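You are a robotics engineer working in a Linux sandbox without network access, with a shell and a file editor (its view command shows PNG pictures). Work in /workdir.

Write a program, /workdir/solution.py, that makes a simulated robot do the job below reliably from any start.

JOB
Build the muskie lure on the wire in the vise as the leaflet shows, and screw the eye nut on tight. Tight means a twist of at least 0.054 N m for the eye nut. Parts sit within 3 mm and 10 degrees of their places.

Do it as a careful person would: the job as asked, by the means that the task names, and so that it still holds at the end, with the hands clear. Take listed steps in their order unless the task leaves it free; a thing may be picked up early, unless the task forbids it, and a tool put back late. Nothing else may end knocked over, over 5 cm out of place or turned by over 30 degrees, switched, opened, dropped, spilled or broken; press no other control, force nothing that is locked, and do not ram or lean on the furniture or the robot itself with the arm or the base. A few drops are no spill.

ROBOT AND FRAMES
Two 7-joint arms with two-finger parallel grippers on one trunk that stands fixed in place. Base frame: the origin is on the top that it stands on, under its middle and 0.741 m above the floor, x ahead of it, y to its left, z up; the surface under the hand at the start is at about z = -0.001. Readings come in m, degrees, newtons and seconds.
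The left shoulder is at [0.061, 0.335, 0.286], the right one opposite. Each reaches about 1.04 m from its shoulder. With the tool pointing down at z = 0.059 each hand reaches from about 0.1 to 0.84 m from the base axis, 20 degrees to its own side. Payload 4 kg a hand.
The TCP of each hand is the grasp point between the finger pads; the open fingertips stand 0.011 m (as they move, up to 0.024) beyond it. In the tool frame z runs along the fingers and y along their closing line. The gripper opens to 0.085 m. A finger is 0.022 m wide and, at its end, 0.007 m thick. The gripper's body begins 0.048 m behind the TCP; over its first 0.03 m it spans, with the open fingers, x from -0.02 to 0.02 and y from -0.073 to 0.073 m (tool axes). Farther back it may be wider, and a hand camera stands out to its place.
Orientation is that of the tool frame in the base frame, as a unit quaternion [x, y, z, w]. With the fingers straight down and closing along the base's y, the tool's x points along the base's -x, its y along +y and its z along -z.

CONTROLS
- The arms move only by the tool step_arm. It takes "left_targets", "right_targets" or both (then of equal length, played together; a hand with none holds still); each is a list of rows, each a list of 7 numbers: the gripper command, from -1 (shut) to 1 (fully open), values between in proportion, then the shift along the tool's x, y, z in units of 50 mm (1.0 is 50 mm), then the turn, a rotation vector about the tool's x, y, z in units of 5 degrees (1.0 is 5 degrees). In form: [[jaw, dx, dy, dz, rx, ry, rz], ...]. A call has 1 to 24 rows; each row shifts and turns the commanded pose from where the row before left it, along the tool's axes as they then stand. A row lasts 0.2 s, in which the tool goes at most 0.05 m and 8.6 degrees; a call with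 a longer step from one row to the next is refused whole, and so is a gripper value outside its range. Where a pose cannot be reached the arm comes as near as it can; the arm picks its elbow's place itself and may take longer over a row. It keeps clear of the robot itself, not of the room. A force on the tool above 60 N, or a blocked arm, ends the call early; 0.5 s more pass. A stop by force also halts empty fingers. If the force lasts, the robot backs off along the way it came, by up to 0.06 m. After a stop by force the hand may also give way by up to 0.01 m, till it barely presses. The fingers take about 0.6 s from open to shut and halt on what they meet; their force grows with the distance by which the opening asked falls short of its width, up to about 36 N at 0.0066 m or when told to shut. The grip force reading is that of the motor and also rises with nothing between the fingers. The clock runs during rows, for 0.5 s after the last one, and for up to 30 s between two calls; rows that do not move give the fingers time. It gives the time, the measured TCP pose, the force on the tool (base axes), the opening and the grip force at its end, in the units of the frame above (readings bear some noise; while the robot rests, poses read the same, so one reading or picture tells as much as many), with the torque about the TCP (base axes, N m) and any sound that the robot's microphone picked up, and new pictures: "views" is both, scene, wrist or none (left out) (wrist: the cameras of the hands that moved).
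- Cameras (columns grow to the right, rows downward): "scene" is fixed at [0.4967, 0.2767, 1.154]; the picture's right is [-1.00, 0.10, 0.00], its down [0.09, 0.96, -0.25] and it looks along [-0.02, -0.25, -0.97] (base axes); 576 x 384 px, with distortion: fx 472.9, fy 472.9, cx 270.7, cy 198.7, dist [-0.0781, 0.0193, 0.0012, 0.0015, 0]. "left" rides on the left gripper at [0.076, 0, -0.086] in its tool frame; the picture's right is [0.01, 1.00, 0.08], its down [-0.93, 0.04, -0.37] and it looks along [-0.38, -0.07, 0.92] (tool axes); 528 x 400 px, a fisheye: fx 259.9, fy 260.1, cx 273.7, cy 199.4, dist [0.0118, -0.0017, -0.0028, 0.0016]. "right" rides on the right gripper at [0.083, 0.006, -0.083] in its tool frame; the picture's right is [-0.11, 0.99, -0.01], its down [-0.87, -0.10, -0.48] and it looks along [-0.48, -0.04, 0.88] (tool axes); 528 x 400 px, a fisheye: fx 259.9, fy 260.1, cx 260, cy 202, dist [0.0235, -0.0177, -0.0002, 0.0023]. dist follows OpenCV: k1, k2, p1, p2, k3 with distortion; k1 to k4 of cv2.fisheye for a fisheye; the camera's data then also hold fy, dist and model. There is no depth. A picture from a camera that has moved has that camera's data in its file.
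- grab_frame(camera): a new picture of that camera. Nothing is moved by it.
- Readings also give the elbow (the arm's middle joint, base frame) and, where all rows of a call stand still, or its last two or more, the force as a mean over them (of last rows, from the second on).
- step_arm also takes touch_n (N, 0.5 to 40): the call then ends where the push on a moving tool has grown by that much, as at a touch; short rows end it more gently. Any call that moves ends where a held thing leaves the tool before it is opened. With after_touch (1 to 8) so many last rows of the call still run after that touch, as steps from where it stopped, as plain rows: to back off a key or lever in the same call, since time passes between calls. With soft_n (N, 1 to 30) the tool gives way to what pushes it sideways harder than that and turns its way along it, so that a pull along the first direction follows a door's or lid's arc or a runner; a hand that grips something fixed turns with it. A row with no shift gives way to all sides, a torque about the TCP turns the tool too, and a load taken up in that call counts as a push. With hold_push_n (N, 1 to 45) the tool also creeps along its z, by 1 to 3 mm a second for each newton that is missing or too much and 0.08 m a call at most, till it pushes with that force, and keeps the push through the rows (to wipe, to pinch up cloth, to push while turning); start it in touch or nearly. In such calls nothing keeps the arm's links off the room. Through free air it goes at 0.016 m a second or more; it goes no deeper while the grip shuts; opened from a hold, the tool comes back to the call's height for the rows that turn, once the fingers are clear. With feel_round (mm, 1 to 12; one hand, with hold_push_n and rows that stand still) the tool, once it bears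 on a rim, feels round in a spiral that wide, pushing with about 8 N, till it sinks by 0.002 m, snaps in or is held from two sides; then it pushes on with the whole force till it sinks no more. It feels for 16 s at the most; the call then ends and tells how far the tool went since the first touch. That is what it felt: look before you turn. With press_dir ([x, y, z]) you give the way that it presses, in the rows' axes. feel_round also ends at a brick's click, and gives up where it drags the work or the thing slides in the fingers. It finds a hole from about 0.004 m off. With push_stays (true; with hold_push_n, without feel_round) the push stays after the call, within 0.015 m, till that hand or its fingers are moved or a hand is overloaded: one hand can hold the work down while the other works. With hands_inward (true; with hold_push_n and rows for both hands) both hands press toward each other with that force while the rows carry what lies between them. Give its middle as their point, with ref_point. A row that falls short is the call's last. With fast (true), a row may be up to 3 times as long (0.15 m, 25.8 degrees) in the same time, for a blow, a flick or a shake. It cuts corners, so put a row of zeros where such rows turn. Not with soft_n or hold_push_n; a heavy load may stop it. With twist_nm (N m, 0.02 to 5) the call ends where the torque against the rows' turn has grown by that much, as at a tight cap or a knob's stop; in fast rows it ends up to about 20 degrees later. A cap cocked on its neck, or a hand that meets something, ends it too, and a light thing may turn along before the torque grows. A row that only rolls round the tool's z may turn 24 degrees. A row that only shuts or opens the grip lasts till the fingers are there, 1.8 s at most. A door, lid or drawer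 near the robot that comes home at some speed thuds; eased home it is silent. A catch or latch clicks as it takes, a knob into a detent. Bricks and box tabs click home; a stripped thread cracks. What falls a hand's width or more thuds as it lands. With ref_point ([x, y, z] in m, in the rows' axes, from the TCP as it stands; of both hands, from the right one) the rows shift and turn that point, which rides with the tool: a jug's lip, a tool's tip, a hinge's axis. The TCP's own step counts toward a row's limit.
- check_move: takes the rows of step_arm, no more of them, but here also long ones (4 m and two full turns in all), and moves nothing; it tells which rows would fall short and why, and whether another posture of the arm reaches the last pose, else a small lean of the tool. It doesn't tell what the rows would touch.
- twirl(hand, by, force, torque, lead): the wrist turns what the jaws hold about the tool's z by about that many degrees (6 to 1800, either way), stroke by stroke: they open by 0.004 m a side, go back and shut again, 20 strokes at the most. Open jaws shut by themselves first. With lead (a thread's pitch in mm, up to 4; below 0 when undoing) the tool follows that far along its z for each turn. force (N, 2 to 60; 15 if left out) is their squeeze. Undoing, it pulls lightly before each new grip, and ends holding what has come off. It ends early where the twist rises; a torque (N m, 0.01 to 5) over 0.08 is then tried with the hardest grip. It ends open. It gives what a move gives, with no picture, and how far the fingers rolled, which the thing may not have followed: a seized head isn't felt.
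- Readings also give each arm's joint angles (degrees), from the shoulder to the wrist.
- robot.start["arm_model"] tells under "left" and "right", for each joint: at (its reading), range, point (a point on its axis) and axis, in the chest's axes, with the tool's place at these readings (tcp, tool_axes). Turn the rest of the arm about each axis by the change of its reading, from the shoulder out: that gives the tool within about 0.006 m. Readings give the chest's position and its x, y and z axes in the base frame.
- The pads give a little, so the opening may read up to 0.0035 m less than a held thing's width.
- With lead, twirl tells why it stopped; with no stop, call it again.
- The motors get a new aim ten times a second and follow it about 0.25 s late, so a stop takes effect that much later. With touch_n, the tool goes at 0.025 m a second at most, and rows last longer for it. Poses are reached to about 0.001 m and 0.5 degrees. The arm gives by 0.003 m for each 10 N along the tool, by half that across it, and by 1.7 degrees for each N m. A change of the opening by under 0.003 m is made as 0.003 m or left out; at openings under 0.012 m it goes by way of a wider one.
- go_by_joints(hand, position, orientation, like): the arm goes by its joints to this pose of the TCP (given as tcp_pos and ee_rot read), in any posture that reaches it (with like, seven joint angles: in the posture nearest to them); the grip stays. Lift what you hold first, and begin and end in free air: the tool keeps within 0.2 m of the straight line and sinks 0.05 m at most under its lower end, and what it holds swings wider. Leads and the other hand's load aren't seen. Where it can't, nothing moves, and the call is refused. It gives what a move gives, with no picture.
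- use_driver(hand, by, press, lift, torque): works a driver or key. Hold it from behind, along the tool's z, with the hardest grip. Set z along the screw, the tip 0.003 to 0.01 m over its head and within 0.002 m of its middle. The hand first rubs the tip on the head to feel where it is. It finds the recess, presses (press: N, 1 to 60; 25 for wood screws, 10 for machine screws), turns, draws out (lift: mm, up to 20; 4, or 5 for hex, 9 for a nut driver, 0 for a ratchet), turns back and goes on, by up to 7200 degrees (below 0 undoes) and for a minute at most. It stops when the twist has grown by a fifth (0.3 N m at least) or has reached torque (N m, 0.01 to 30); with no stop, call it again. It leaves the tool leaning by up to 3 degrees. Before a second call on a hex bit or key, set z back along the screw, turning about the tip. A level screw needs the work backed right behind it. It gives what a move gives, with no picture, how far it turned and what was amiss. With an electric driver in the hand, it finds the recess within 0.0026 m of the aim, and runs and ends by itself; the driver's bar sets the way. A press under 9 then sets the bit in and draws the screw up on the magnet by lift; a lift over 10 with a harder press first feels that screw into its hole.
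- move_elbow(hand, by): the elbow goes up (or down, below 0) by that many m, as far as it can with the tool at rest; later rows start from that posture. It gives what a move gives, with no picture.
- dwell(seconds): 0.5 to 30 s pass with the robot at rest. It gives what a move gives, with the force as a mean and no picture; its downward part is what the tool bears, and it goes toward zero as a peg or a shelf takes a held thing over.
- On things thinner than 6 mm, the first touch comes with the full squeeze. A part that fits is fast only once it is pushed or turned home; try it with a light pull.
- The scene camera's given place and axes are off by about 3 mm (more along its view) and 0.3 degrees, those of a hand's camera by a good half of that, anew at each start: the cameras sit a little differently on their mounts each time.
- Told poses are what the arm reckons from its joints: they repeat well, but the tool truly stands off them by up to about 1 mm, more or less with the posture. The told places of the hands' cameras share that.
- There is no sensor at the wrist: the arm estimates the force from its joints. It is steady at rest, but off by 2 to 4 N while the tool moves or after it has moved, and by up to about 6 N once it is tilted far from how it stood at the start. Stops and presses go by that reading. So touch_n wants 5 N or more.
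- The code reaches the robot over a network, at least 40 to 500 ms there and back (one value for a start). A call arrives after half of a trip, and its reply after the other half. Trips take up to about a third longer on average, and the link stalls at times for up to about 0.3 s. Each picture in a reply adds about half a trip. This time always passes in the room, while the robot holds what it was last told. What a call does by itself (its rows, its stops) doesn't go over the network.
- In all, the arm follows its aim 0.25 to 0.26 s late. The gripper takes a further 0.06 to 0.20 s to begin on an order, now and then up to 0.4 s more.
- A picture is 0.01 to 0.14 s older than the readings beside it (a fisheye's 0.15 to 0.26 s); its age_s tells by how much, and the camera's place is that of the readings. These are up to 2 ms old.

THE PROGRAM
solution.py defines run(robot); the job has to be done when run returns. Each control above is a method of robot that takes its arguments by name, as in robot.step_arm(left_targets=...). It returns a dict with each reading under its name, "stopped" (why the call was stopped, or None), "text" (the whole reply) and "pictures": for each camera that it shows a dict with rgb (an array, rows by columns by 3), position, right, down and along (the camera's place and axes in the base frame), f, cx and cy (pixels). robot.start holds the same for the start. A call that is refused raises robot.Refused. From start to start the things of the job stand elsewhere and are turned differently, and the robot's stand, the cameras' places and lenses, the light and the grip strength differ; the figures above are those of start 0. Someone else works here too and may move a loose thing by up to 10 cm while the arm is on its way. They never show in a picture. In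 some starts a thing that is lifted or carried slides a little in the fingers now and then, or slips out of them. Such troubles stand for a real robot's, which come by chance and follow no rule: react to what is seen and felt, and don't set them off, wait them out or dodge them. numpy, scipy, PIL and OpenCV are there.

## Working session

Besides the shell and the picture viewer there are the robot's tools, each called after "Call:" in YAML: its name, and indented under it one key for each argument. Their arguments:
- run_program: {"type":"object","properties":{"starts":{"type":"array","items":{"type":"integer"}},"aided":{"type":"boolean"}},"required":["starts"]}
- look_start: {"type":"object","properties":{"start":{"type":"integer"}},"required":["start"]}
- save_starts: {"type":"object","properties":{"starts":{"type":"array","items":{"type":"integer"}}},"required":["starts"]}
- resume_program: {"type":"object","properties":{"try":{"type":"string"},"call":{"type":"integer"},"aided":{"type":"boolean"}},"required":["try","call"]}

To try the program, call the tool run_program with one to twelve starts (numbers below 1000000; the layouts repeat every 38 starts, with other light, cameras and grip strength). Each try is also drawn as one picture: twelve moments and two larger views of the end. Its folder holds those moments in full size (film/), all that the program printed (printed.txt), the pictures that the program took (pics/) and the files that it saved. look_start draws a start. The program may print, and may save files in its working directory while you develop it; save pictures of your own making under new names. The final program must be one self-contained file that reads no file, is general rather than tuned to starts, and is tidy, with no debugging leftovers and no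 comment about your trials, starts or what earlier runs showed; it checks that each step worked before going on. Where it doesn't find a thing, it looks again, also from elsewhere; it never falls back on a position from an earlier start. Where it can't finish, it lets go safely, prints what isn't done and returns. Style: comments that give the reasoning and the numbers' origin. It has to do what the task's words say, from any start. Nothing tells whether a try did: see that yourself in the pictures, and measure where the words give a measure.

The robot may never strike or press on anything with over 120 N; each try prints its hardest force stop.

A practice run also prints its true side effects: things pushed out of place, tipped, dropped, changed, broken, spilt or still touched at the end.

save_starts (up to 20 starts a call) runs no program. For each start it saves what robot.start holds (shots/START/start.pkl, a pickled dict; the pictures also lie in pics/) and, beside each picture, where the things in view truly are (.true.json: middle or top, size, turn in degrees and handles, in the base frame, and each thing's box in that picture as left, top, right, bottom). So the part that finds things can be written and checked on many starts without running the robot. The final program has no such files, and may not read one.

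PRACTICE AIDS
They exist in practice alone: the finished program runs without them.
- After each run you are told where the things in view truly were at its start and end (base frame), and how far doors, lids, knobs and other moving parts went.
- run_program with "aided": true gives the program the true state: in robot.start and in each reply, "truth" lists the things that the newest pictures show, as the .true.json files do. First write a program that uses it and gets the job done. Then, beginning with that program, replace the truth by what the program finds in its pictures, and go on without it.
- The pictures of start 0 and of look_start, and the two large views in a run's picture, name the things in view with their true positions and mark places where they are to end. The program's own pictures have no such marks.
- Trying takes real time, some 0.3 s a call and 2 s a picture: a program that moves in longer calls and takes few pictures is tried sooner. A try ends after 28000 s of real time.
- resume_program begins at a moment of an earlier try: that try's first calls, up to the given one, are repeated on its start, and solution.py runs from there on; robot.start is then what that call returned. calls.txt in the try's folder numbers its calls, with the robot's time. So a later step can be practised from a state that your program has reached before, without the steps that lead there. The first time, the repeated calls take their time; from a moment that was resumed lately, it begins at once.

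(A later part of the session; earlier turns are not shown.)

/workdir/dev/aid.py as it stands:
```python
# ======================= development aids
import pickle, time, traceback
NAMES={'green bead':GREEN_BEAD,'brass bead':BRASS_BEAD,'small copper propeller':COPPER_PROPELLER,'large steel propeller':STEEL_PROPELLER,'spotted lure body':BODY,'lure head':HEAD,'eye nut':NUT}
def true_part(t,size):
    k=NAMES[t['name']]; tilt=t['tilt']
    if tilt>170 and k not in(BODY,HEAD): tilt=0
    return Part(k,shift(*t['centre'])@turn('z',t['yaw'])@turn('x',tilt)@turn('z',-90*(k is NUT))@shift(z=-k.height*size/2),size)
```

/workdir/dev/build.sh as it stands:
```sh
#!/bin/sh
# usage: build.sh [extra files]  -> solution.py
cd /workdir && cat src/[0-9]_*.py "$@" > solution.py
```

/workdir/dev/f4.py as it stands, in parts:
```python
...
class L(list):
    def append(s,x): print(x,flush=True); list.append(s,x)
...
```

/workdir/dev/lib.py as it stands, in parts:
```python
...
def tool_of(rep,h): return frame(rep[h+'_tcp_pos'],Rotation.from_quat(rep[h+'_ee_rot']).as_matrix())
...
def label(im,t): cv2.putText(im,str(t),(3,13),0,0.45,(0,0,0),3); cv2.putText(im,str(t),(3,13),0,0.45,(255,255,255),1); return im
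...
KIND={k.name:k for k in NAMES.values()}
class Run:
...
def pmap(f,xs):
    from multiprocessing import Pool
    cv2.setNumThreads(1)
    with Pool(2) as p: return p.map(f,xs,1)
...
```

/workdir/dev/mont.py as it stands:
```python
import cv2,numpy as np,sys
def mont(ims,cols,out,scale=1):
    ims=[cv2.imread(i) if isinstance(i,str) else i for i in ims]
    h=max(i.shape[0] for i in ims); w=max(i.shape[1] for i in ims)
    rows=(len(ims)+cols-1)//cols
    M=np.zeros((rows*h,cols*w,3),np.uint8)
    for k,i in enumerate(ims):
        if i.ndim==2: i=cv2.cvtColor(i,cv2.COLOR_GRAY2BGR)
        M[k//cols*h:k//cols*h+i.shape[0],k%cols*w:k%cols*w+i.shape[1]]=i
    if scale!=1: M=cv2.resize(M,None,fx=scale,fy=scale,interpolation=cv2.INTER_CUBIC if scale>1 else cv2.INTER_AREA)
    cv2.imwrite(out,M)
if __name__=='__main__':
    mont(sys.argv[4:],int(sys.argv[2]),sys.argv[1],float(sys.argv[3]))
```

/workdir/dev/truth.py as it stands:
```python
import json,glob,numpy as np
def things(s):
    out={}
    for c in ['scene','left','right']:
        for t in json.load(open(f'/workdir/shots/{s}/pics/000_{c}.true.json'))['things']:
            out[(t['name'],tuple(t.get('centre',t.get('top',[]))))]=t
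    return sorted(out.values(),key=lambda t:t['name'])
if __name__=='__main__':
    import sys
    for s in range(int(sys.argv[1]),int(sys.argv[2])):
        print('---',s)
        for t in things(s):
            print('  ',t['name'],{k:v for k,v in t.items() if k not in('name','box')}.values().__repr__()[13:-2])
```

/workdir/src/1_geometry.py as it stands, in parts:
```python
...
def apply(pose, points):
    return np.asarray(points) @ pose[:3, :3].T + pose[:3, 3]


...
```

Call:
run_program:
  starts: [10038,10039,10040,10041,10042,10043,10044,10045,10046,10047,10048,10049]

```text
start 10038: the program ran to its end; ended at 2237 s after 966 calls; force stops 0; side effects: mp bead0 on the floor; picture: runs/040_start10038/film.png
truly, at the start (base frame, m): green bead middle [0.64, -0.107, 0.0], turned 10.0 degrees; small copper propeller middle [0.999, -0.07, -0.001], turned -110.0 degrees; brass bead middle [0.683, 0.052, -0.002], turned -92.0 degrees; spotted lure body middle [0.629, 0.12, 0.029], turned 90.0 degrees; brass bead middle [0.584, -0.042, -0.002], turned -115.0 degrees; lure head middle [0.712, 0.001, 0.008], turned -93.0 degrees; large steel propeller middle [0.396, 0.003, 0.014], turned -172.0 degrees; eye nut middle [0.553, -0.118, -0.002], turned 83.0 degrees; lure leaflet middle [0.411, -0.302, 0.12], turned 163.0 degrees; peg board middle [0.408, 0.036, 0.015], turned -173.0 degrees
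truly, at the end (base frame, m): green bead middle [0.625, 0.014, 0.044], turned -5.0 degrees; small copper propeller middle [0.624, 0.013, 0.057], turned 170.0 degrees; spotted lure body middle [0.624, 0.015, 0.111], turned 81.0 degrees; brass bead middle [0.624, 0.014, 0.069], turned -108.0 degrees; lure head middle [0.712, 0.001, 0.008], turned -93.0 degrees; large steel propeller middle [0.396, 0.003, 0.014], turned -172.0 degrees; eye nut middle [0.553, -0.118, -0.002], turned 83.0 degrees
At 325 s: the left arm was stopped: stopped (left hand): the held thing left the tool; the commanded pose is now the measured one.
At 684 s: the brass bead is not to be seen.
At 887 s: no arm can take the brass bead.
At 1104 s: no arm can take the brass bead.
At 1324 s: no arm can take the brass bead.
At 1557 s: no arm can take the brass bead.
At 1792 s: the brass bead is not to be seen.
At 2039 s: the brass bead is not to be seen.
At 2216 s: no arm can take the brass bead.
Not done: 8 attempts at one step have failed. Parts not on the wire: brass bead, red head, steel propeller, eye nut.

start 10039: the program ran to its end; ended at 1363 s after 712 calls; force stops 0; side effects: none; picture: runs/040_start10039/film.png
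truly, at the start (base frame, m): green bead middle [0.264, 0.056, 0.0], turned 136.0 degrees; small copper propeller middle [0.437, 0.173, -0.001], turned 103.0 degrees; brass bead middle [0.281, 0.147, 0.013], turned 77.0 degrees; spotted lure body middle [0.322, 0.028, 0.03], turned -128.0 degrees; brass bead middle [0.158, -0.102, -0.001], turned -142.0 degrees; lure head middle [0.294, 0.249, 0.009], turned -48.0 degrees; large steel propeller middle [0.325, -0.224, 0.014], turned -91.0 degrees; eye nut middle [0.179, 0.043, -0.001], turned -42.0 degrees; peg board middle [0.258, -0.282, 0.015], turned -83.0 degrees; lure leaflet middle [0.629, -0.166, 0.121], turned -59.0 degrees
truly, at the end (base frame, m): green bead middle [0.245, -0.018, 0.044], turned 134.0 degrees; small copper propeller middle [0.244, -0.019, 0.058], turned -78.0 degrees; spotted lure body middle [0.244, -0.019, 0.112], turned 150.0 degrees; brass bead middle [0.244, -0.019, 0.154], turned -159.0 degrees; lure head middle [0.244, -0.018, 0.176], turned -45.0 degrees; large steel propeller middle [0.245, -0.019, 0.198], turned -80.0 degrees; eye nut middle [0.244, -0.019, 0.222], turned 60.0 degrees
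At 208 s: the right arm was stopped: stopped in row 6 (right hand): the held thing left the tool; the commanded pose is now the measured one.
At 539 s: the left arm was stopped: stopped (left hand): the held thing left the tool; the commanded pose is now the measured one.
The lure is built and its eye nut is tight.

start 10040: the program ran to its end; ended at 1211 s after 604 calls; force stops 0; side effects: none; picture: runs/040_start10040/film.png
truly, at the start (base frame, m): green bead middle [0.181, -0.022, 0.002], turned 101.0 degrees; small copper propeller middle [0.234, -0.146, 0.001], turned 61.0 degrees; brass bead middle [0.413, -0.056, 0.0], turned -68.0 degrees; spotted lure body middle [0.173, -0.083, 0.03], turned -144.0 degrees; brass bead middle [0.276, 0.215, 0.0], turned 74.0 degrees; lure head middle [0.475, -0.173, 0.01], turned -105.0 degrees; large steel propeller middle [0.135, -0.171, 0.001], turned -33.0 degrees; eye nut middle [0.524, -0.265, 0.0], turned 69.0 degrees
truly, at the end (base frame, m): small copper propeller middle [0.282, -0.08, 0.056], turned -61.0 degrees; spotted lure body middle [0.283, -0.079, 0.108], turned -116.0 degrees; lure head middle [0.282, -0.079, 0.169], turned -90.0 degrees; large steel propeller middle [0.283, -0.08, 0.19], turned -60.0 degrees; eye nut middle [0.283, -0.08, 0.214], turned -40.0 degrees
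At 234 s: the copper propeller is not where it was seen.
The lure is built and its eye nut is tight.

start 10041: the program ran to its end; ended at 971 s after 538 calls; force stops 0; side effects: none; picture: runs/040_start10041/film.png
truly, at the start (base frame, m): green bead middle [0.379, -0.12, 0.018], turned 14.0 degrees; small copper propeller middle [0.419, 0.147, 0.003], turned -103.0 degrees; brass bead middle [0.156, 0.162, 0.003], turned 47.0 degrees; spotted lure body middle [0.244, 0.067, 0.033], turned 135.0 degrees; brass bead middle [0.266, -0.087, 0.017], turned -162.0 degrees; lure head middle [0.375, 0.401, 0.027], turned -64.0 degrees; large steel propeller middle [0.353, 0.17, 0.003], turned -130.0 degrees; eye nut middle [0.398, 0.077, 0.002], turned -159.0 degrees; lure leaflet middle [0.538, -0.208, 0.128], turned -103.0 degrees; peg board middle [0.308, -0.126, 0.018], turned -104.0 degrees; peg board middle [0.336, 0.345, 0.008], turned -57.0 degrees
truly, at the end (base frame, m): green bead middle [0.295, 0.109, 0.047], turned 22.0 degrees; small copper propeller middle [0.295, 0.109, 0.06], turned -100.0 degrees; brass bead middle [0.295, 0.108, 0.072], turned -24.0 degrees; spotted lure body middle [0.296, 0.108, 0.113], turned 137.0 degrees; brass bead middle [0.295, 0.108, 0.154], turned -165.0 degrees; lure head middle [0.296, 0.108, 0.175], turned -109.0 degrees; large steel propeller middle [0.296, 0.108, 0.196], turned -103.0 degrees; eye nut middle [0.295, 0.109, 0.221], turned -49.0 degrees
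The lure is built and its eye nut is tight.

start 10042: the program ran to its end; ended at 1383 s after 657 calls; force stops 0; side effects: none; picture: runs/040_start10042/film.png
truly, at the start (base frame, m): green bead middle [0.587, -0.449, -0.001], turned 41.0 degrees; small copper propeller middle [0.194, -0.117, -0.002], turned -163.0 degrees; brass bead middle [0.37, -0.331, -0.003], turned 15.0 degrees; spotted lure body middle [0.346, -0.137, 0.026], turned 153.0 degrees; brass bead middle [0.456, -0.263, -0.003], turned 168.0 degrees; lure head middle [0.169, -0.192, 0.007], turned 17.0 degrees; large steel propeller middle [0.355, -0.254, -0.002], turned 140.0 degrees; eye nut middle [0.314, -0.118, -0.003], turned -26.0 degrees
truly, at the end (base frame, m): green bead middle [0.389, -0.214, 0.04], turned 98.0 degrees; small copper propeller middle [0.389, -0.213, 0.052], turned 149.0 degrees; brass bead middle [0.388, -0.213, 0.063], turned 24.0 degrees; spotted lure body middle [0.388, -0.214, 0.102], turned 123.0 degrees; lure head middle [0.389, -0.213, 0.162], turned 27.0 degrees; large steel propeller middle [0.389, -0.213, 0.182], turned 147.0 degrees; eye nut middle [0.389, -0.213, 0.205], turned -77.0 degrees
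truly, parts that move: end porch window turns from 0 (shut) to 80 (open) degrees: 0 at the start, 0 to 0 on the way, 0 at the end
At 170 s: the jaws are shut without the steel propeller.
The lure is built and its eye nut is tight.

start 10043: the program ran to its end; ended at 1318 s after 696 calls; force stops 0; side effects: none; picture: runs/040_start10043/film.png
truly, at the start (base frame, m): green bead middle [0.514, -0.039, 0.0], turned 102.0 degrees; small copper propeller middle [0.642, 0.083, 0.009], turned -155.0 degrees; brass bead middle [0.693, 0.115, 0.008], turned 92.0 degrees; spotted lure body middle [0.518, 0.152, 0.028], turned 86.0 degrees; brass bead middle [0.567, 0.13, -0.002], turned 16.0 degrees; lure head middle [0.922, 0.197, 0.022], turned -172.0 degrees; large steel propeller middle [0.612, -0.028, -0.001], turned 18.0 degrees; eye nut middle [0.721, 0.064, -0.002], turned 163.0 degrees; lure leaflet middle [0.414, -0.275, 0.128], turned 161.0 degrees
truly, at the end (base frame, m): small copper propeller middle [0.671, 0.108, 0.054], turned 174.0 degrees; spotted lure body middle [0.671, 0.109, 0.106], turned 54.0 degrees; brass bead middle [0.67, 0.109, 0.146], turned 33.0 degrees; lure head middle [0.67, 0.109, 0.166], turned -157.0 degrees; large steel propeller middle [0.67, 0.11, 0.187], turned -3.0 degrees; eye nut middle [0.67, 0.109, 0.211], turned 15.0 degrees
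The lure is built and its eye nut is tight.

start 10044: the program ran to its end; ended at 1258 s after 658 calls; force stops 0; side effects: none; picture: runs/040_start10044/film.png
truly, at the start (base frame, m): green bead middle [0.419, 0.041, 0.002], turned 143.0 degrees; small copper propeller middle [0.212, 0.128, 0.001], turned 118.0 degrees; brass bead middle [0.253, 0.441, 0.0], turned 174.0 degrees; spotted lure body middle [0.172, -0.092, 0.029], turned 58.0 degrees; brass bead middle [0.397, 0.086, 0.0], turned 45.0 degrees; lure head middle [0.381, 0.352, 0.009], turned 99.0 degrees; large steel propeller middle [0.202, -0.209, 0.001], turned 103.0 degrees; eye nut middle [0.181, 0.352, 0.0], turned 93.0 degrees; lure leaflet middle [0.568, -0.209, 0.121], turned -64.0 degrees; peg board middle [0.314, -0.158, 0.015], turned -82.0 degrees
truly, at the end (base frame, m): green bead middle [0.266, 0.048, 0.042], turned 149.0 degrees; small copper propeller middle [0.266, 0.047, 0.055], turned 96.0 degrees; brass bead middle [0.266, 0.048, 0.145], turned -180.0 degrees; spotted lure body middle [0.266, 0.048, 0.106], turned 65.0 degrees; brass bead middle [0.266, 0.047, 0.066], turned 27.0 degrees; lure head middle [0.266, 0.047, 0.165], turned 61.0 degrees; large steel propeller middle [0.266, 0.047, 0.185], turned 98.0 degrees; eye nut middle [0.266, 0.048, 0.208], turned -59.0 degrees
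truly, parts that move: end porch window turns from 0 (shut) to 80 (open) degrees: 0 at the start, 0 to 0 on the way, 0 at the end
The lure is built and its eye nut is tight.

start 10045: the program ran to its end; ended at 1356 s after 636 calls; force stops 0; side effects: none; picture: runs/040_start10045/film.png
truly, at the start (base frame, m): green bead middle [0.469, 0.083, 0.0], turned 14.0 degrees; small copper propeller middle [0.091, -0.046, -0.001], turned -95.0 degrees; brass bead middle [0.239, -0.216, -0.001], turned -166.0 degrees; spotted lure body middle [0.684, -0.079, 0.026], turned -150.0 degrees; brass bead middle [0.391, 0.023, -0.001], turned 50.0 degrees; lure head middle [0.33, 0.044, 0.007], turned 132.0 degrees; large steel propeller middle [0.535, 0.112, -0.001], turned 76.0 degrees; eye nut middle [0.165, 0.091, -0.001], turned 168.0 degrees; peg board middle [0.562, -0.029, 0.013], turned -2.0 degrees
truly, at the end (base frame, m): small copper propeller middle [0.369, -0.053, 0.052], turned 1.0 degrees; spotted lure body middle [0.369, -0.053, 0.1], turned -179.0 degrees; lure head middle [0.37, -0.052, 0.157], turned -93.0 degrees; large steel propeller middle [0.37, -0.052, 0.177], turned 0.0 degrees; eye nut middle [0.369, -0.053, 0.199], turned -157.0 degrees
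truly, parts that move: end porch window turns from 0 (shut) to 80 (open) degrees: 0 at the start, 0 to 0 on the way, 0 at the end
The lure is built and its eye nut is tight.

start 10046: the program ran to its end; ended at 1752 s after 759 calls; force stops 0; side effects: none; picture: runs/040_start10046/film.png
truly, at the start (base frame, m): green bead middle [0.692, 0.161, 0.005], turned 82.0 degrees; small copper propeller middle [0.15, -0.167, 0.004], turned -157.0 degrees; brass bead middle [0.279, -0.018, 0.004], turned -35.0 degrees; spotted lure body middle [0.396, -0.081, 0.032], turned -106.0 degrees; brass bead middle [0.354, 0.091, 0.004], turned -34.0 degrees; lure head middle [0.151, 0.03, 0.026], turned 73.0 degrees; large steel propeller middle [0.58, -0.061, 0.004], turned 14.0 degrees; eye nut middle [0.479, -0.083, 0.003], turned -137.0 degrees; lure leaflet middle [0.488, 0.408, 0.138], turned 5.0 degrees; peg board middle [0.19, 0.09, 0.009], turned -21.0 degrees
truly, at the end (base frame, m): small copper propeller middle [0.389, -0.014, 0.058], turned 12.0 degrees; spotted lure body middle [0.389, -0.014, 0.107], turned -85.0 degrees; lure head middle [0.389, -0.014, 0.166], turned -106.0 degrees; large steel propeller middle [0.389, -0.014, 0.186], turned 14.0 degrees; eye nut middle [0.389, -0.014, 0.209], turned -140.0 degrees
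truly, parts that move: end porch window turns from 0 (shut) to 80 (open) degrees: 0 at the start, 0 to 0 on the way, 0 at the end
At 288 s: the brass bead is not where it was seen.
At 570 s: no arm can take the brass bead.
At 849 s: the brass bead is not where it was seen.
The lure is built and its eye nut is tight.

start 10047: the program ran to its end; ended at 622 s after 245 calls; force stops 0; side effects: none; picture: runs/040_start10047/film.png
truly, at the start (base frame, m): green bead middle [0.568, 0.044, 0.007], turned 84.0 degrees; small copper propeller middle [1.019, 0.22, 0.006], turned 119.0 degrees; brass bead middle [0.655, 0.337, 0.005], turned -29.0 degrees; spotted lure body middle [0.55, 0.276, 0.034], turned -164.0 degrees; brass bead middle [0.636, 0.075, 0.005], turned 154.0 degrees; lure head middle [0.591, 0.139, 0.014], turned 17.0 degrees; large steel propeller middle [0.708, 0.086, 0.006], turned 19.0 degrees; eye nut middle [0.768, 0.35, 0.005], turned 74.0 degrees; lure leaflet middle [0.363, -0.175, 0.129], turned -174.0 degrees; peg board middle [0.433, 0.079, 0.02], turned -124.0 degrees
truly, at the end (base frame, m): green bead middle [0.641, 0.199, 0.048], turned 87.0 degrees; small copper propeller middle [1.105, 0.256, 0.006], turned 111.0 degrees; brass bead middle [0.655, 0.337, 0.005], turned -29.0 degrees; spotted lure body middle [0.55, 0.276, 0.034], turned -164.0 degrees; brass bead middle [0.636, 0.075, 0.005], turned 154.0 degrees; lure head middle [0.591, 0.139, 0.014], turned 17.0 degrees; large steel propeller middle [0.708, 0.086, 0.006], turned 19.0 degrees; eye nut middle [0.768, 0.35, 0.005], turned 74.0 degrees; end porch window middle [0.515, -0.528, 0.934], turned to 0.0 degrees (shut 0.0, open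 80.0)
truly, parts that move: end porch window turns from 0 (shut) to 80 (open) degrees: 0 at the start, 0 to 0 on the way, 0 at the end
At 220 s: the copper propeller is not where it was seen.
At 251 s: no arm can take the copper propeller.
At 306 s: no arm can take the copper propeller.
At 363 s: no arm can take the copper propeller.
At 418 s: no arm can take the copper propeller.
At 474 s: no arm can take the copper propeller.
At 529 s: no arm can take the copper propeller.
At 584 s: no arm can take the copper propeller.
Not done: 8 attempts at one step have failed. Parts not on the wire: copper propeller, brass bead, spotted body, brass bead, red head, steel propeller, eye nut.

start 10048: the program ran to its end; ended at 972 s after 520 calls; force stops 0; side effects: none; picture: runs/040_start10048/film.png
truly, at the start (base frame, m): green bead middle [0.756, 0.127, 0.005], turned -85.0 degrees; small copper propeller middle [0.399, -0.106, 0.004], turned -2.0 degrees; brass bead middle [0.41, 0.12, 0.003], turned 167.0 degrees; spotted lure body middle [0.414, 0.041, 0.031], turned -30.0 degrees; lure head middle [0.489, -0.001, 0.012], turned -175.0 degrees; large steel propeller middle [0.445, -0.167, 0.004], turned 153.0 degrees; eye nut middle [0.249, -0.024, 0.016], turned 2.0 degrees; peg board middle [0.279, -0.041, 0.008], turned -41.0 degrees
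truly, at the end (base frame, m): green bead middle [0.446, -0.054, 0.043], turned -7.0 degrees; small copper propeller middle [0.447, -0.054, 0.055], turned 1.0 degrees; spotted lure body middle [0.446, -0.055, 0.104], turned -46.0 degrees; brass bead middle [0.446, -0.055, 0.066], turned -144.0 degrees; lure head middle [0.446, -0.055, 0.16], turned -174.0 degrees; large steel propeller middle [0.446, -0.054, 0.18], turned -179.0 degrees; eye nut middle [0.446, -0.054, 0.202], turned 161.0 degrees
The lure is built and its eye nut is tight.

start 10049: the program ran to its end; ended at 1326 s after 705 calls; force stops 0; side effects: none; picture: runs/040_start10049/film.png
truly, at the start (base frame, m): green bead middle [0.025, -0.186, 0.004], turned 115.0 degrees; small copper propeller middle [0.119, 0.195, 0.003], turned -127.0 degrees; brass bead middle [0.187, 0.005, 0.002], turned 74.0 degrees; spotted lure body middle [0.082, -0.154, 0.047], turned -87.0 degrees; brass bead middle [0.217, -0.028, 0.002], turned 1.0 degrees; lure head middle [0.447, 0.218, 0.012], turned -24.0 degrees; large steel propeller middle [0.085, 0.073, 0.003], turned 114.0 degrees; eye nut middle [0.165, 0.139, 0.002], turned -55.0 degrees; peg board middle [0.344, 0.25, 0.008], turned -126.0 degrees; lure leaflet middle [0.345, -0.34, 0.139], turned -145.0 degrees
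truly, at the end (base frame, m): green bead middle [0.204, 0.093, 0.047], turned 152.0 degrees; small copper propeller middle [0.203, 0.093, 0.06], turned 53.0 degrees; brass bead middle [0.203, 0.093, 0.156], turned 99.0 degrees; spotted lure body middle [0.203, 0.093, 0.114], turned -92.0 degrees; brass bead middle [0.203, 0.092, 0.072], turned -21.0 degrees; lure head middle [0.202, 0.093, 0.177], turned -73.0 degrees; large steel propeller middle [0.203, 0.093, 0.199], turned 54.0 degrees; eye nut middle [0.203, 0.093, 0.223], turned -68.0 degrees
The lure is built and its eye nut is tight.
```

View /workdir/runs/040_start10038/film.png

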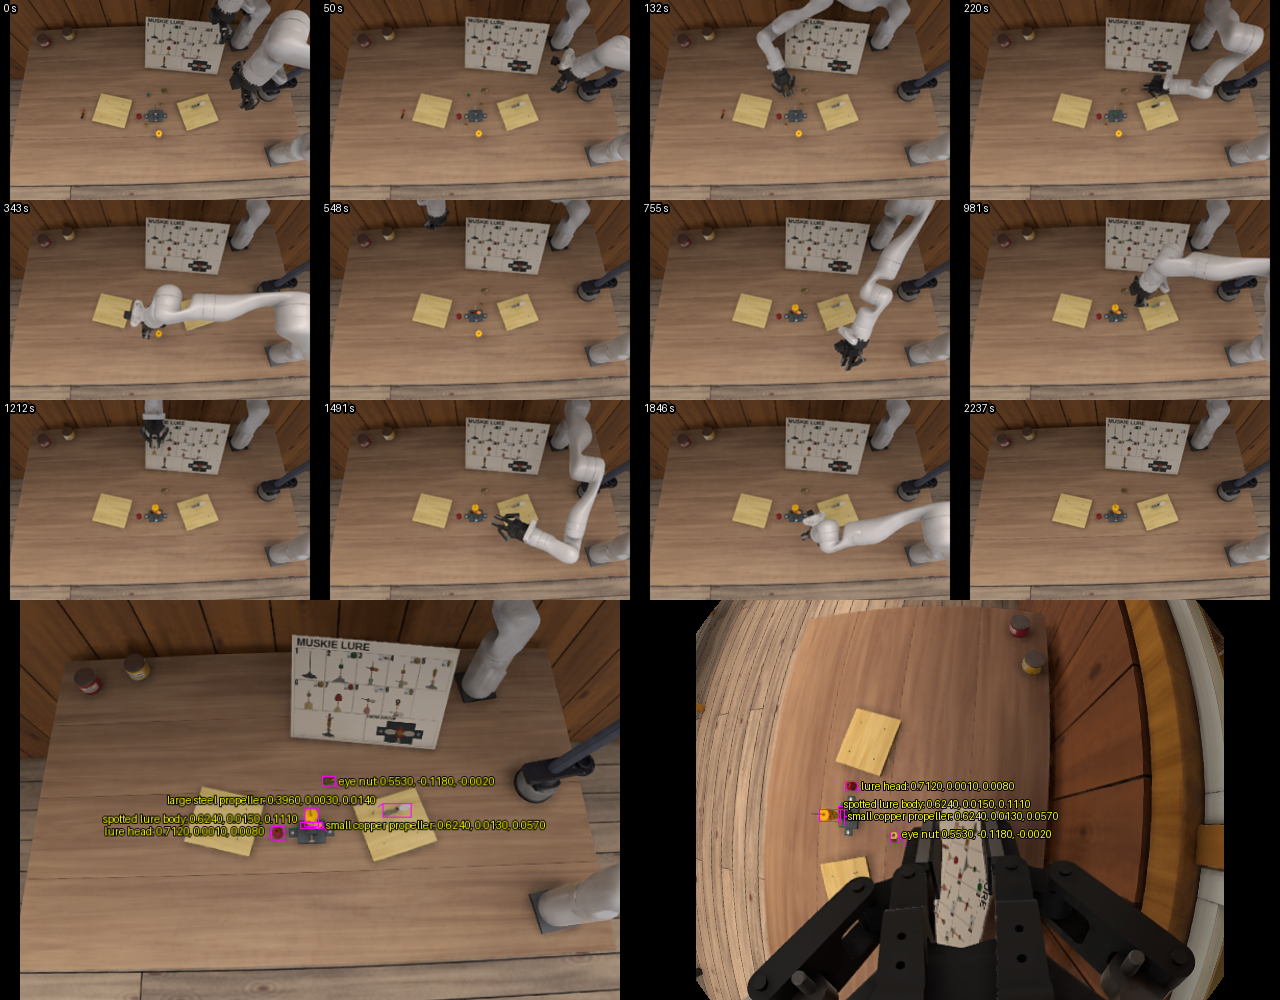

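```bash
cd /workdir; ls runs/040_start10038 runs/040_start10038/pics | head -20; awk '$0 ~ /./' runs/040_start10038/calls.txt | sed -n 1,3p | cut -c1-300; grep -n -E " (29[0-9]|3[0-4][0-9])\.[0-9]" runs/040_start10038/calls.txt | cut -c1-260 | tail -30
```

```text
runs/040_start10038:
calls.txt
film
film.png
pics
printed.txt
solution.py

runs/040_start10038/pics:
000_left.json
000_left.png
000_right.json
000_right.png
000_scene.json
000_scene.png
004_left.json
004_left.png
008_right.json
008_right.png
012_left.json
1 2.8 s go_by_joints
2 5.7 s go_by_joints
3 6.7 s step_arm
154:154 302.3 s step_arm
155:155 303.3 s step_arm
156:156 304.8 s step_arm
157:157 305.8 s step_arm
158:158 307.0 s step_arm
159:159 308.6 s step_arm
160:160 309.4 s step_arm
161:161 310.3 s step_arm
162:162 311.1 s step_arm
163:163 311.9 s step_arm
164:164 312.8 s step_arm
165:165 313.8 s step_arm
166:166 315.1 s step_arm
167:167 316.5 s step_arm
168:168 317.8 s step_arm
169:169 319.6 s step_arm
170:170 325.2 s go_by_joints
171:171 326.2 s step_arm
172:172 327.5 s step_arm
173:173 330.4 s go_by_joints
174:174 332.8 s go_by_joints
175:175 333.8 s step_arm
176:176 335.9 s go_by_joints
177:177 336.9 s step_arm
178:178 339.9 s go_by_joints
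179:179 340.9 s step_arm
180:180 343.0 s go_by_joints
181:181 344.1 s step_arm
182:182 346.9 s go_by_joints
183:183 347.9 s step_arm
```

```bash
cd /workdir/dev; cat > x3.py <<'EOF'
exec(open("/workdir/dev/lib.py").read())
def one(name):
    try: R=Run(name)
    except Exception as e: return []
    out=[]; last=-9
    for c in R.calls:
        r=c['reply']
        if 'held thing left' in (r['stopped'] or '') and c.get('held') and c['n']>last+5:
            last=c['n']
            h=list(c['held'])[0]; k=KIND[c['held'][h][0]]; T=tool_of(r,h); T0=tool_of(R.calls[c['n']-2]['reply'],h)
            others=[np.array(p[:3,3]) for n,p in c['loose']+c.get('stack',[]) if n==k.name]
            land=None
            for d in R.calls[c['n']:c['n']+60]:
                for t in d['reply'].get('truth',[]) if d['reply'].get('pictures') else []:
                    if NAMES.get(t['name']) is k and all(norm(t['centre']-o)>0.015 for o in others): land=land or t
            dt=r['time']-R.calls[c['n']-2]['reply']['time']
            out.append('%s %d %-16s %-8s z%.3f v%.2f edge%.2f | %s'%(name,c['n'],k.name,c['who'].split('/')[-1],T[2,3],norm((T-T0)[:2,3])/dt,0.23+apply(inv(R.bench.middle),T[:3,3])[0] if hasattr(R.bench,'wall') else -1,land and 'went %.3f tilt %d z %.3f'%(norm(land['centre'][:2]-T[:2,3]),land['tilt'],land['centre'][2])))
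    return out
names=[os.path.basename(os.path.dirname(d)) for d in sorted(glob.glob('/workdir/runs/0[23]*_start*/log.pkl')) if 'left the tool' in open(os.path.dirname(d)+'/printed.txt').read()]
for l in sum(pmap(one,names),[]): print(l)
EOF
python3 x3.py; grep -l "left the tool" ../runs/03[1-9]*/printed.txt ../runs/04*/printed.txt | wc -l; ls -d ../runs/03[1-9]* ../runs/04* | wc -l
```

```text
021_start1 216 brass bead       pick     z0.090 v0.00 edge0.26 | went 0.001 tilt 0 z -0.004
021_start8 387 eye nut          find_tip z0.224 v0.00 edge0.23 | went 0.116 tilt 103 z 0.000
025_start80 279 copper propeller hover    z0.345 v0.02 edge0.01 | went 0.092 tilt 180 z 0.002
025_start88 340 red head         pick     z0.105 v0.00 edge0.38 | went 0.036 tilt 108 z 0.008
025_start88 401 red head         set_down z0.029 v0.00 edge0.40 | went 0.083 tilt 0 z 0.009
031_start128 522 eye nut          pick     z0.139 v0.00 edge0.35 | went 0.034 tilt 103 z 0.003
031_start128 709 eye nut          find_tip z0.211 v0.00 edge0.20 | went 0.289 tilt 103 z 0.003
031_start135 349 red head         hover    z0.201 v0.04 edge0.19 | went 0.143 tilt 95 z 0.005
031_start135 405 red head         set_down z0.035 v0.00 edge0.17 | went 0.071 tilt 108 z 0.004
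031_start136 65 eye nut          pick     z0.134 v0.00 edge0.17 | went 0.012 tilt 103 z -0.003
031_start136 433 steel propeller  hover    z0.190 v0.02 edge0.16 | went 0.116 tilt 180 z -0.003
031_start136 517 eye nut          pick     z0.082 v0.00 edge0.14 | went 0.005 tilt 103 z -0.003
032_start140 120 copper propeller set_down z0.150 v0.01 edge0.33 | went 0.052 tilt 0 z 0.018
032_start143 388 eye nut          set_down z0.178 v0.06 edge0.43 | went 0.259 tilt 103 z 0.001
032_start145 106 copper propeller pick     z0.135 v0.00 edge0.28 | went 0.039 tilt 0 z -0.001
032_start145 296 brass bead       hover    z0.135 v0.00 edge0.29 | went 0.131 tilt 0 z -0.001
032_start148 117 copper propeller set_down z0.048 v0.00 edge0.34 | went 0.023 tilt 81 z -0.002
032_start148 593 copper propeller set_down z0.207 v0.01 edge0.12 | went 0.064 tilt 81 z -0.002
032_start180 544 eye nut          pick     z0.093 v0.00 edge0.36 | went 0.007 tilt 103 z 0.001
033_start120 238 brass bead       pick     z0.135 v0.00 edge0.38 | went 0.002 tilt 180 z -0.002
033_start159 340 brass bead       hover    z0.212 v0.04 edge0.18 | went 0.174 tilt 0 z -0.001
033_start192 149 brass bead       pick     z0.031 v0.00 edge0.17 | went 0.012 tilt 0 z 0.001
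037_start44 98 copper propeller pick     z0.108 v0.00 edge0.26 | went 0.022 tilt 0 z -0.001
037_start53 102 copper propeller set_down z0.112 v0.00 edge0.34 | went 0.050 tilt 81 z 0.007
037_start53 209 copper propeller hover    z0.238 v0.02 edge0.24 | went 0.235 tilt 0 z 0.006
037_start53 252 copper propeller hover    z0.172 v0.03 edge0.11 | went 0.045 tilt 180 z 0.006
038_start2006 101 steel propeller  pick     z0.124 v0.00 edge0.28 | went 0.016 tilt 180 z 0.005
038_start2011 298 spotted body     pick     z0.136 v0.00 edge0.17 | went 0.037 tilt 86 z 0.006
038_start2012 256 brass bead       pick     z0.137 v0.00 edge0.38 | went 0.130 tilt 0 z 0.000
039_start2019 190 brass bead       hover    z0.206 v0.02 edge0.18 | went 0.055 tilt 90 z 0.007
039_start2019 279 spotted body     pick     z0.185 v0.00 edge0.26 | went 0.001 tilt 0 z 0.052
039_start2019 322 spotted body     pick     z0.187 v0.00 edge0.26 | went 0.002 tilt 0 z 0.052
039_start2023 281 red head         hover    z0.195 v0.06 edge0.23 | went 0.282 tilt 108 z 0.011
039_start2025 138 brass bead       set_down z0.310 v0.02 edge0.27 | went 0.269 tilt 90 z 0.000
26
94
```

```bash
cd /workdir; dev/build.sh dev/aid.py dev/rec.py
```

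```text
(no output)
```

Call:
run_program:
  starts: [10038,10046]
  aided: true

```text
start 10038: the program ran to its end; ended at 1116 s after 604 calls; force stops 0; side effects: none; picture: runs/041_start10038/film.png
truly, at the start (base frame, m): green bead middle [0.64, -0.107, 0.0], turned 10.0 degrees; small copper propeller middle [0.999, -0.07, -0.001], turned -110.0 degrees; brass bead middle [0.683, 0.052, -0.002], turned -92.0 degrees; spotted lure body middle [0.629, 0.12, 0.029], turned 90.0 degrees; brass bead middle [0.584, -0.042, -0.002], turned -115.0 degrees; lure head middle [0.712, 0.001, 0.008], turned -93.0 degrees; large steel propeller middle [0.396, 0.003, 0.014], turned -172.0 degrees; eye nut middle [0.553, -0.118, -0.002], turned 83.0 degrees; lure leaflet middle [0.411, -0.302, 0.12], turned 163.0 degrees; peg board middle [0.408, 0.036, 0.015], turned -173.0 degrees
truly, at the end (base frame, m): small copper propeller middle [0.624, 0.014, 0.057], turned 171.0 degrees; spotted lure body middle [0.624, 0.014, 0.111], turned 113.0 degrees; lure head middle [0.624, 0.015, 0.174], turned -87.0 degrees; large steel propeller middle [0.625, 0.014, 0.196], turned 170.0 degrees; eye nut middle [0.625, 0.014, 0.221], turned -119.0 degrees
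survey 79 size 1.039 table -0.0087 vise [0.6239 0.0137] 170.7 []
123 green r -44  c5
185 coppe r 53 (1, 11, 11) c20
   laid, lean 0
257 coppe l 57  c8
320 brass l 0  c2
   laid, lean 0
372 brass l 44  c4
418 spott l 53  c3
480 brass r 44  c3
524 red h r 35  c6
582 steel l 12  c4
641 eye n r 25  c7
   sunk 1.9
1075 rolled 2420 [181, 12, 'S', 1, 'S']
The lure is built and its eye nut is tight.

start 10046: the program ran to its end; ended at 1390 s after 680 calls; force stops 0; side effects: none; picture: runs/041_start10046/film.png
truly, at the start (base frame, m): green bead middle [0.692, 0.161, 0.005], turned 82.0 degrees; small copper propeller middle [0.15, -0.167, 0.004], turned -157.0 degrees; brass bead middle [0.279, -0.018, 0.004], turned -35.0 degrees; spotted lure body middle [0.396, -0.081, 0.032], turned -106.0 degrees; brass bead middle [0.354, 0.091, 0.004], turned -34.0 degrees; lure head middle [0.151, 0.03, 0.026], turned 73.0 degrees; large steel propeller middle [0.58, -0.061, 0.004], turned 14.0 degrees; eye nut middle [0.479, -0.083, 0.003], turned -137.0 degrees; lure leaflet middle [0.488, 0.408, 0.138], turned 5.0 degrees; peg board middle [0.19, 0.09, 0.009], turned -21.0 degrees
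truly, at the end (base frame, m): small copper propeller middle [0.39, -0.014, 0.058], turned 12.0 degrees; spotted lure body middle [0.389, -0.014, 0.107], turned -110.0 degrees; lure head middle [0.39, -0.014, 0.166], turned 137.0 degrees; large steel propeller middle [0.389, -0.014, 0.186], turned 11.0 degrees; eye nut middle [0.389, -0.014, 0.209], turned -142.0 degrees
truly, parts that move: end porch window turns from 0 (shut) to 80 (open) degrees: 0 at the start, 0 to 0 on the way, 0 at the end
survey 96 size 0.958 table -0.0020 vise [ 0.3893 -0.0135] 12.3 []
136 green r 44  c5
208 coppe l -44  c7
  225 pick {'stopped': 'stopped in row 6 (left hand): the held thing left the tool; the commanded pose is now the measure
At 225 s: the left arm was stopped: stopped in row 6 (left hand): the held thing left the tool; the commanded pose is now the measured one.
332 coppe l 44  c9
   askew -31 53
415 brass l 44  c4
488 spott r -44  c3
551 brass r 25  c3
615 red h l -12  c3
   sunk 3.7
   sunk 4.8
   sunk 2.4
709 steel l 25  c2
765 eye n l 0  c1
   laid, lean 103
840 eye n r 44  c4
   sunk 2.9
  1290 stroke {'stopped': 'the grip shut on nothing'}
1343 rolled 2490 ['S', 1, 'S', 1, 'S']
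The lure is built and its eye nut is tight.
```

```bash
cd /workdir; dev/build.sh; cat runs/040_start10046/pics/004_left.json; echo; python3 - <<'EOF'
import os
for r in ('040_start10046','040_start10038'):
    t={int(l.split()[0]):float(l.split()[1]) for l in open(f'/workdir/runs/{r}/calls.txt')}
    print(r,' '.join('%s%s@%d'%(int(f[:3]),f[4],t.get(int(f[:3]),0)) for f in sorted(os.listdir(f'/workdir/runs/{r}/pics')) if f.endswith('png') and 270<t.get(int(f[:3]),0)<1000))
EOF
```

```text
040_start10046 140l@298 156l@336 162l@363 164l@367 169l@383 172l@389 174l@395 182r@413 184r@417 187r@424 189r@429 191r@433 195r@442 197r@446 199r@453 201r@459 206r@474 209r@480 215r@492 218r@499 221r@507 227l@534 230l@550 233l@559 240l@602 244l@613 247l@620 251l@627 253l@632 256l@640 261l@650 263l@683 265l@690 278r@712 286r@724 288r@728 291r@731 293r@733 296r@736 298r@739 302l@748 304l@751 314r@779 316r@781 325r@794 334r@805 348r@832 359l@858 361l@861 368l@878 377l@896 391l@941 401r@955 403r@957 406r@962 408r@964 410r@966 412r@968 417l@976 419l@981 423l@992 426l@996
040_start10038 144l@283 146l@289 155l@303 162l@311 178l@339 184l@351 186l@355 195l@394 206l@424 208l@428 210l@432 213l@437 215l@441 217l@445 223r@459 227r@468 229r@477 233r@482 237r@490 242r@498 244r@501 246r@507 249r@512 253r@520 258l@532 261l@538 265l@548 267l@560 269l@564 271l@570 273l@576 277l@587 282l@593 286l@598 290l@601 294l@606 300r@614 303r@616 306r@619 308r@620 310r@626 322l@647 324l@650 333l@660 341l@668 355l@690 363l@704 365l@709 372l@734 379l@755 395l@792 399l@802 401l@806 403l@810 405l@816 407l@824 412r@832 415r@838 419r@847 423r@855 428r@864 433r@876 435r@882 439r@908 445l@918 447l@921 450l@929 453l@936 455l@939 457l@956 461l@969 465l@977 467l@981 472l@990 475l@996cat: runs/040_start10046/pics/004_left.json: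 No such file or directory
```

```bash
cd /workdir; cat runs/040_start10046/pics/140_left.json | tr -d ' \n'; echo; sed -n 125,160p runs/040_start10046/calls.txt | tr '\n' ';'; ls runs/040_start10046/pics/*.png | sed 's/.*\///' | head -45 | tr '\n' ' '
```

```text
{"position":[0.3757,-0.0101,0.3662],"right":[0.2264,-0.9739,0.0205],"down":[-0.9344,-0.2231,-0.2777],"along":[0.2749,0.0437,-0.9604],"f":245.2,"cx":257.2,"cy":195.8,"fy":245.5,"dist":[0.0513,-0.0007,-0.0012,0.0014],"model":"fisheye","age_s":0.215}
125 268.7 s step_arm;126 270.1 s step_arm;127 271.5 s step_arm;128 272.7 s step_arm;129 275.1 s step_arm;130 280.2 s step_arm;131 283.0 s go_by_joints;132 284.0 s step_arm;133 285.2 s step_arm;134 287.1 s step_arm;135 288.3 s step_arm;136 290.3 s step_arm;137 293.6 s go_by_joints;138 294.8 s go_by_joints;139 297.1 s go_by_joints;140 298.3 s step_arm;141 301.1 s go_by_joints;142 302.3 s step_arm;143 304.7 s go_by_joints;144 306.0 s step_arm;145 309.4 s go_by_joints;146 312.6 s go_by_joints;147 315.9 s go_by_joints;148 318.8 s go_by_joints;149 321.6 s go_by_joints;150 324.6 s go_by_joints;151 325.8 s step_arm;152 329.1 s go_by_joints;153 330.4 s step_arm;154 332.6 s go_by_joints;155 333.8 s step_arm;156 336.4 s go_by_joints;157 337.6 s step_arm;158 341.0 s go_by_joints;159 342.2 s step_arm;160 359.2 s go_by_joints;000_left.png 000_right.png 000_scene.png 004_right.png 008_left.png 012_left.png 016_right.png 020_left.png 024_right.png 030_left.png 032_left.png 035_left.png 043_right.png 046_right.png 048_right.png 051_right.png 053_right.png 059_right.png 062_right.png 073_right.png 083_right.png 099_right.png 111_left.png 113_left.png 124_left.png 140_left.png 156_left.png 162_left.png 164_left.png 169_left.png 172_left.png 174_left.png 182_right.png 184_right.png 187_right.png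 189_right.png 191_right.png 195_right.png 197_right.png 199_right.png 201_right.png 206_right.png 209_right.png 215_right.png 218_right.png 
```

```bash
cd /workdir/dev; cat > x4.py <<'EOF'
exec(open("/workdir/dev/lib.py").read())
d='/workdir/runs/040_start10046/pics/'
print(os.listdir('/workdir/runs/040_start10046/film'))
ims=[label(cv2.imread(d+n+'.png'),n) for n in ['140_left','156_left','162_left','263_left','265_left','278_right','286_right','288_right','291_right','293_right','296_right','298_right']]
mont(ims,4,'/workdir/view/a.png')
ims=[label(cv2.imread(d+n+'.png'),n) for n in ['302_left','304_left','314_right','316_right','325_right','334_right','348_right','359_left','361_left','368_left','377_left','391_left']]
mont(ims,4,'/workdir/view/b.png')
EOF
python3 x4.py
```

```text
['11_1752s.png', '07_840s.png', '08_1037s.png', '06_597s.png', '10_1515s.png', '00_0s.png', '05_384s.png', '04_269s.png', '09_1222s.png', '03_170s.png', '02_98s.png', '01_42s.png']
```

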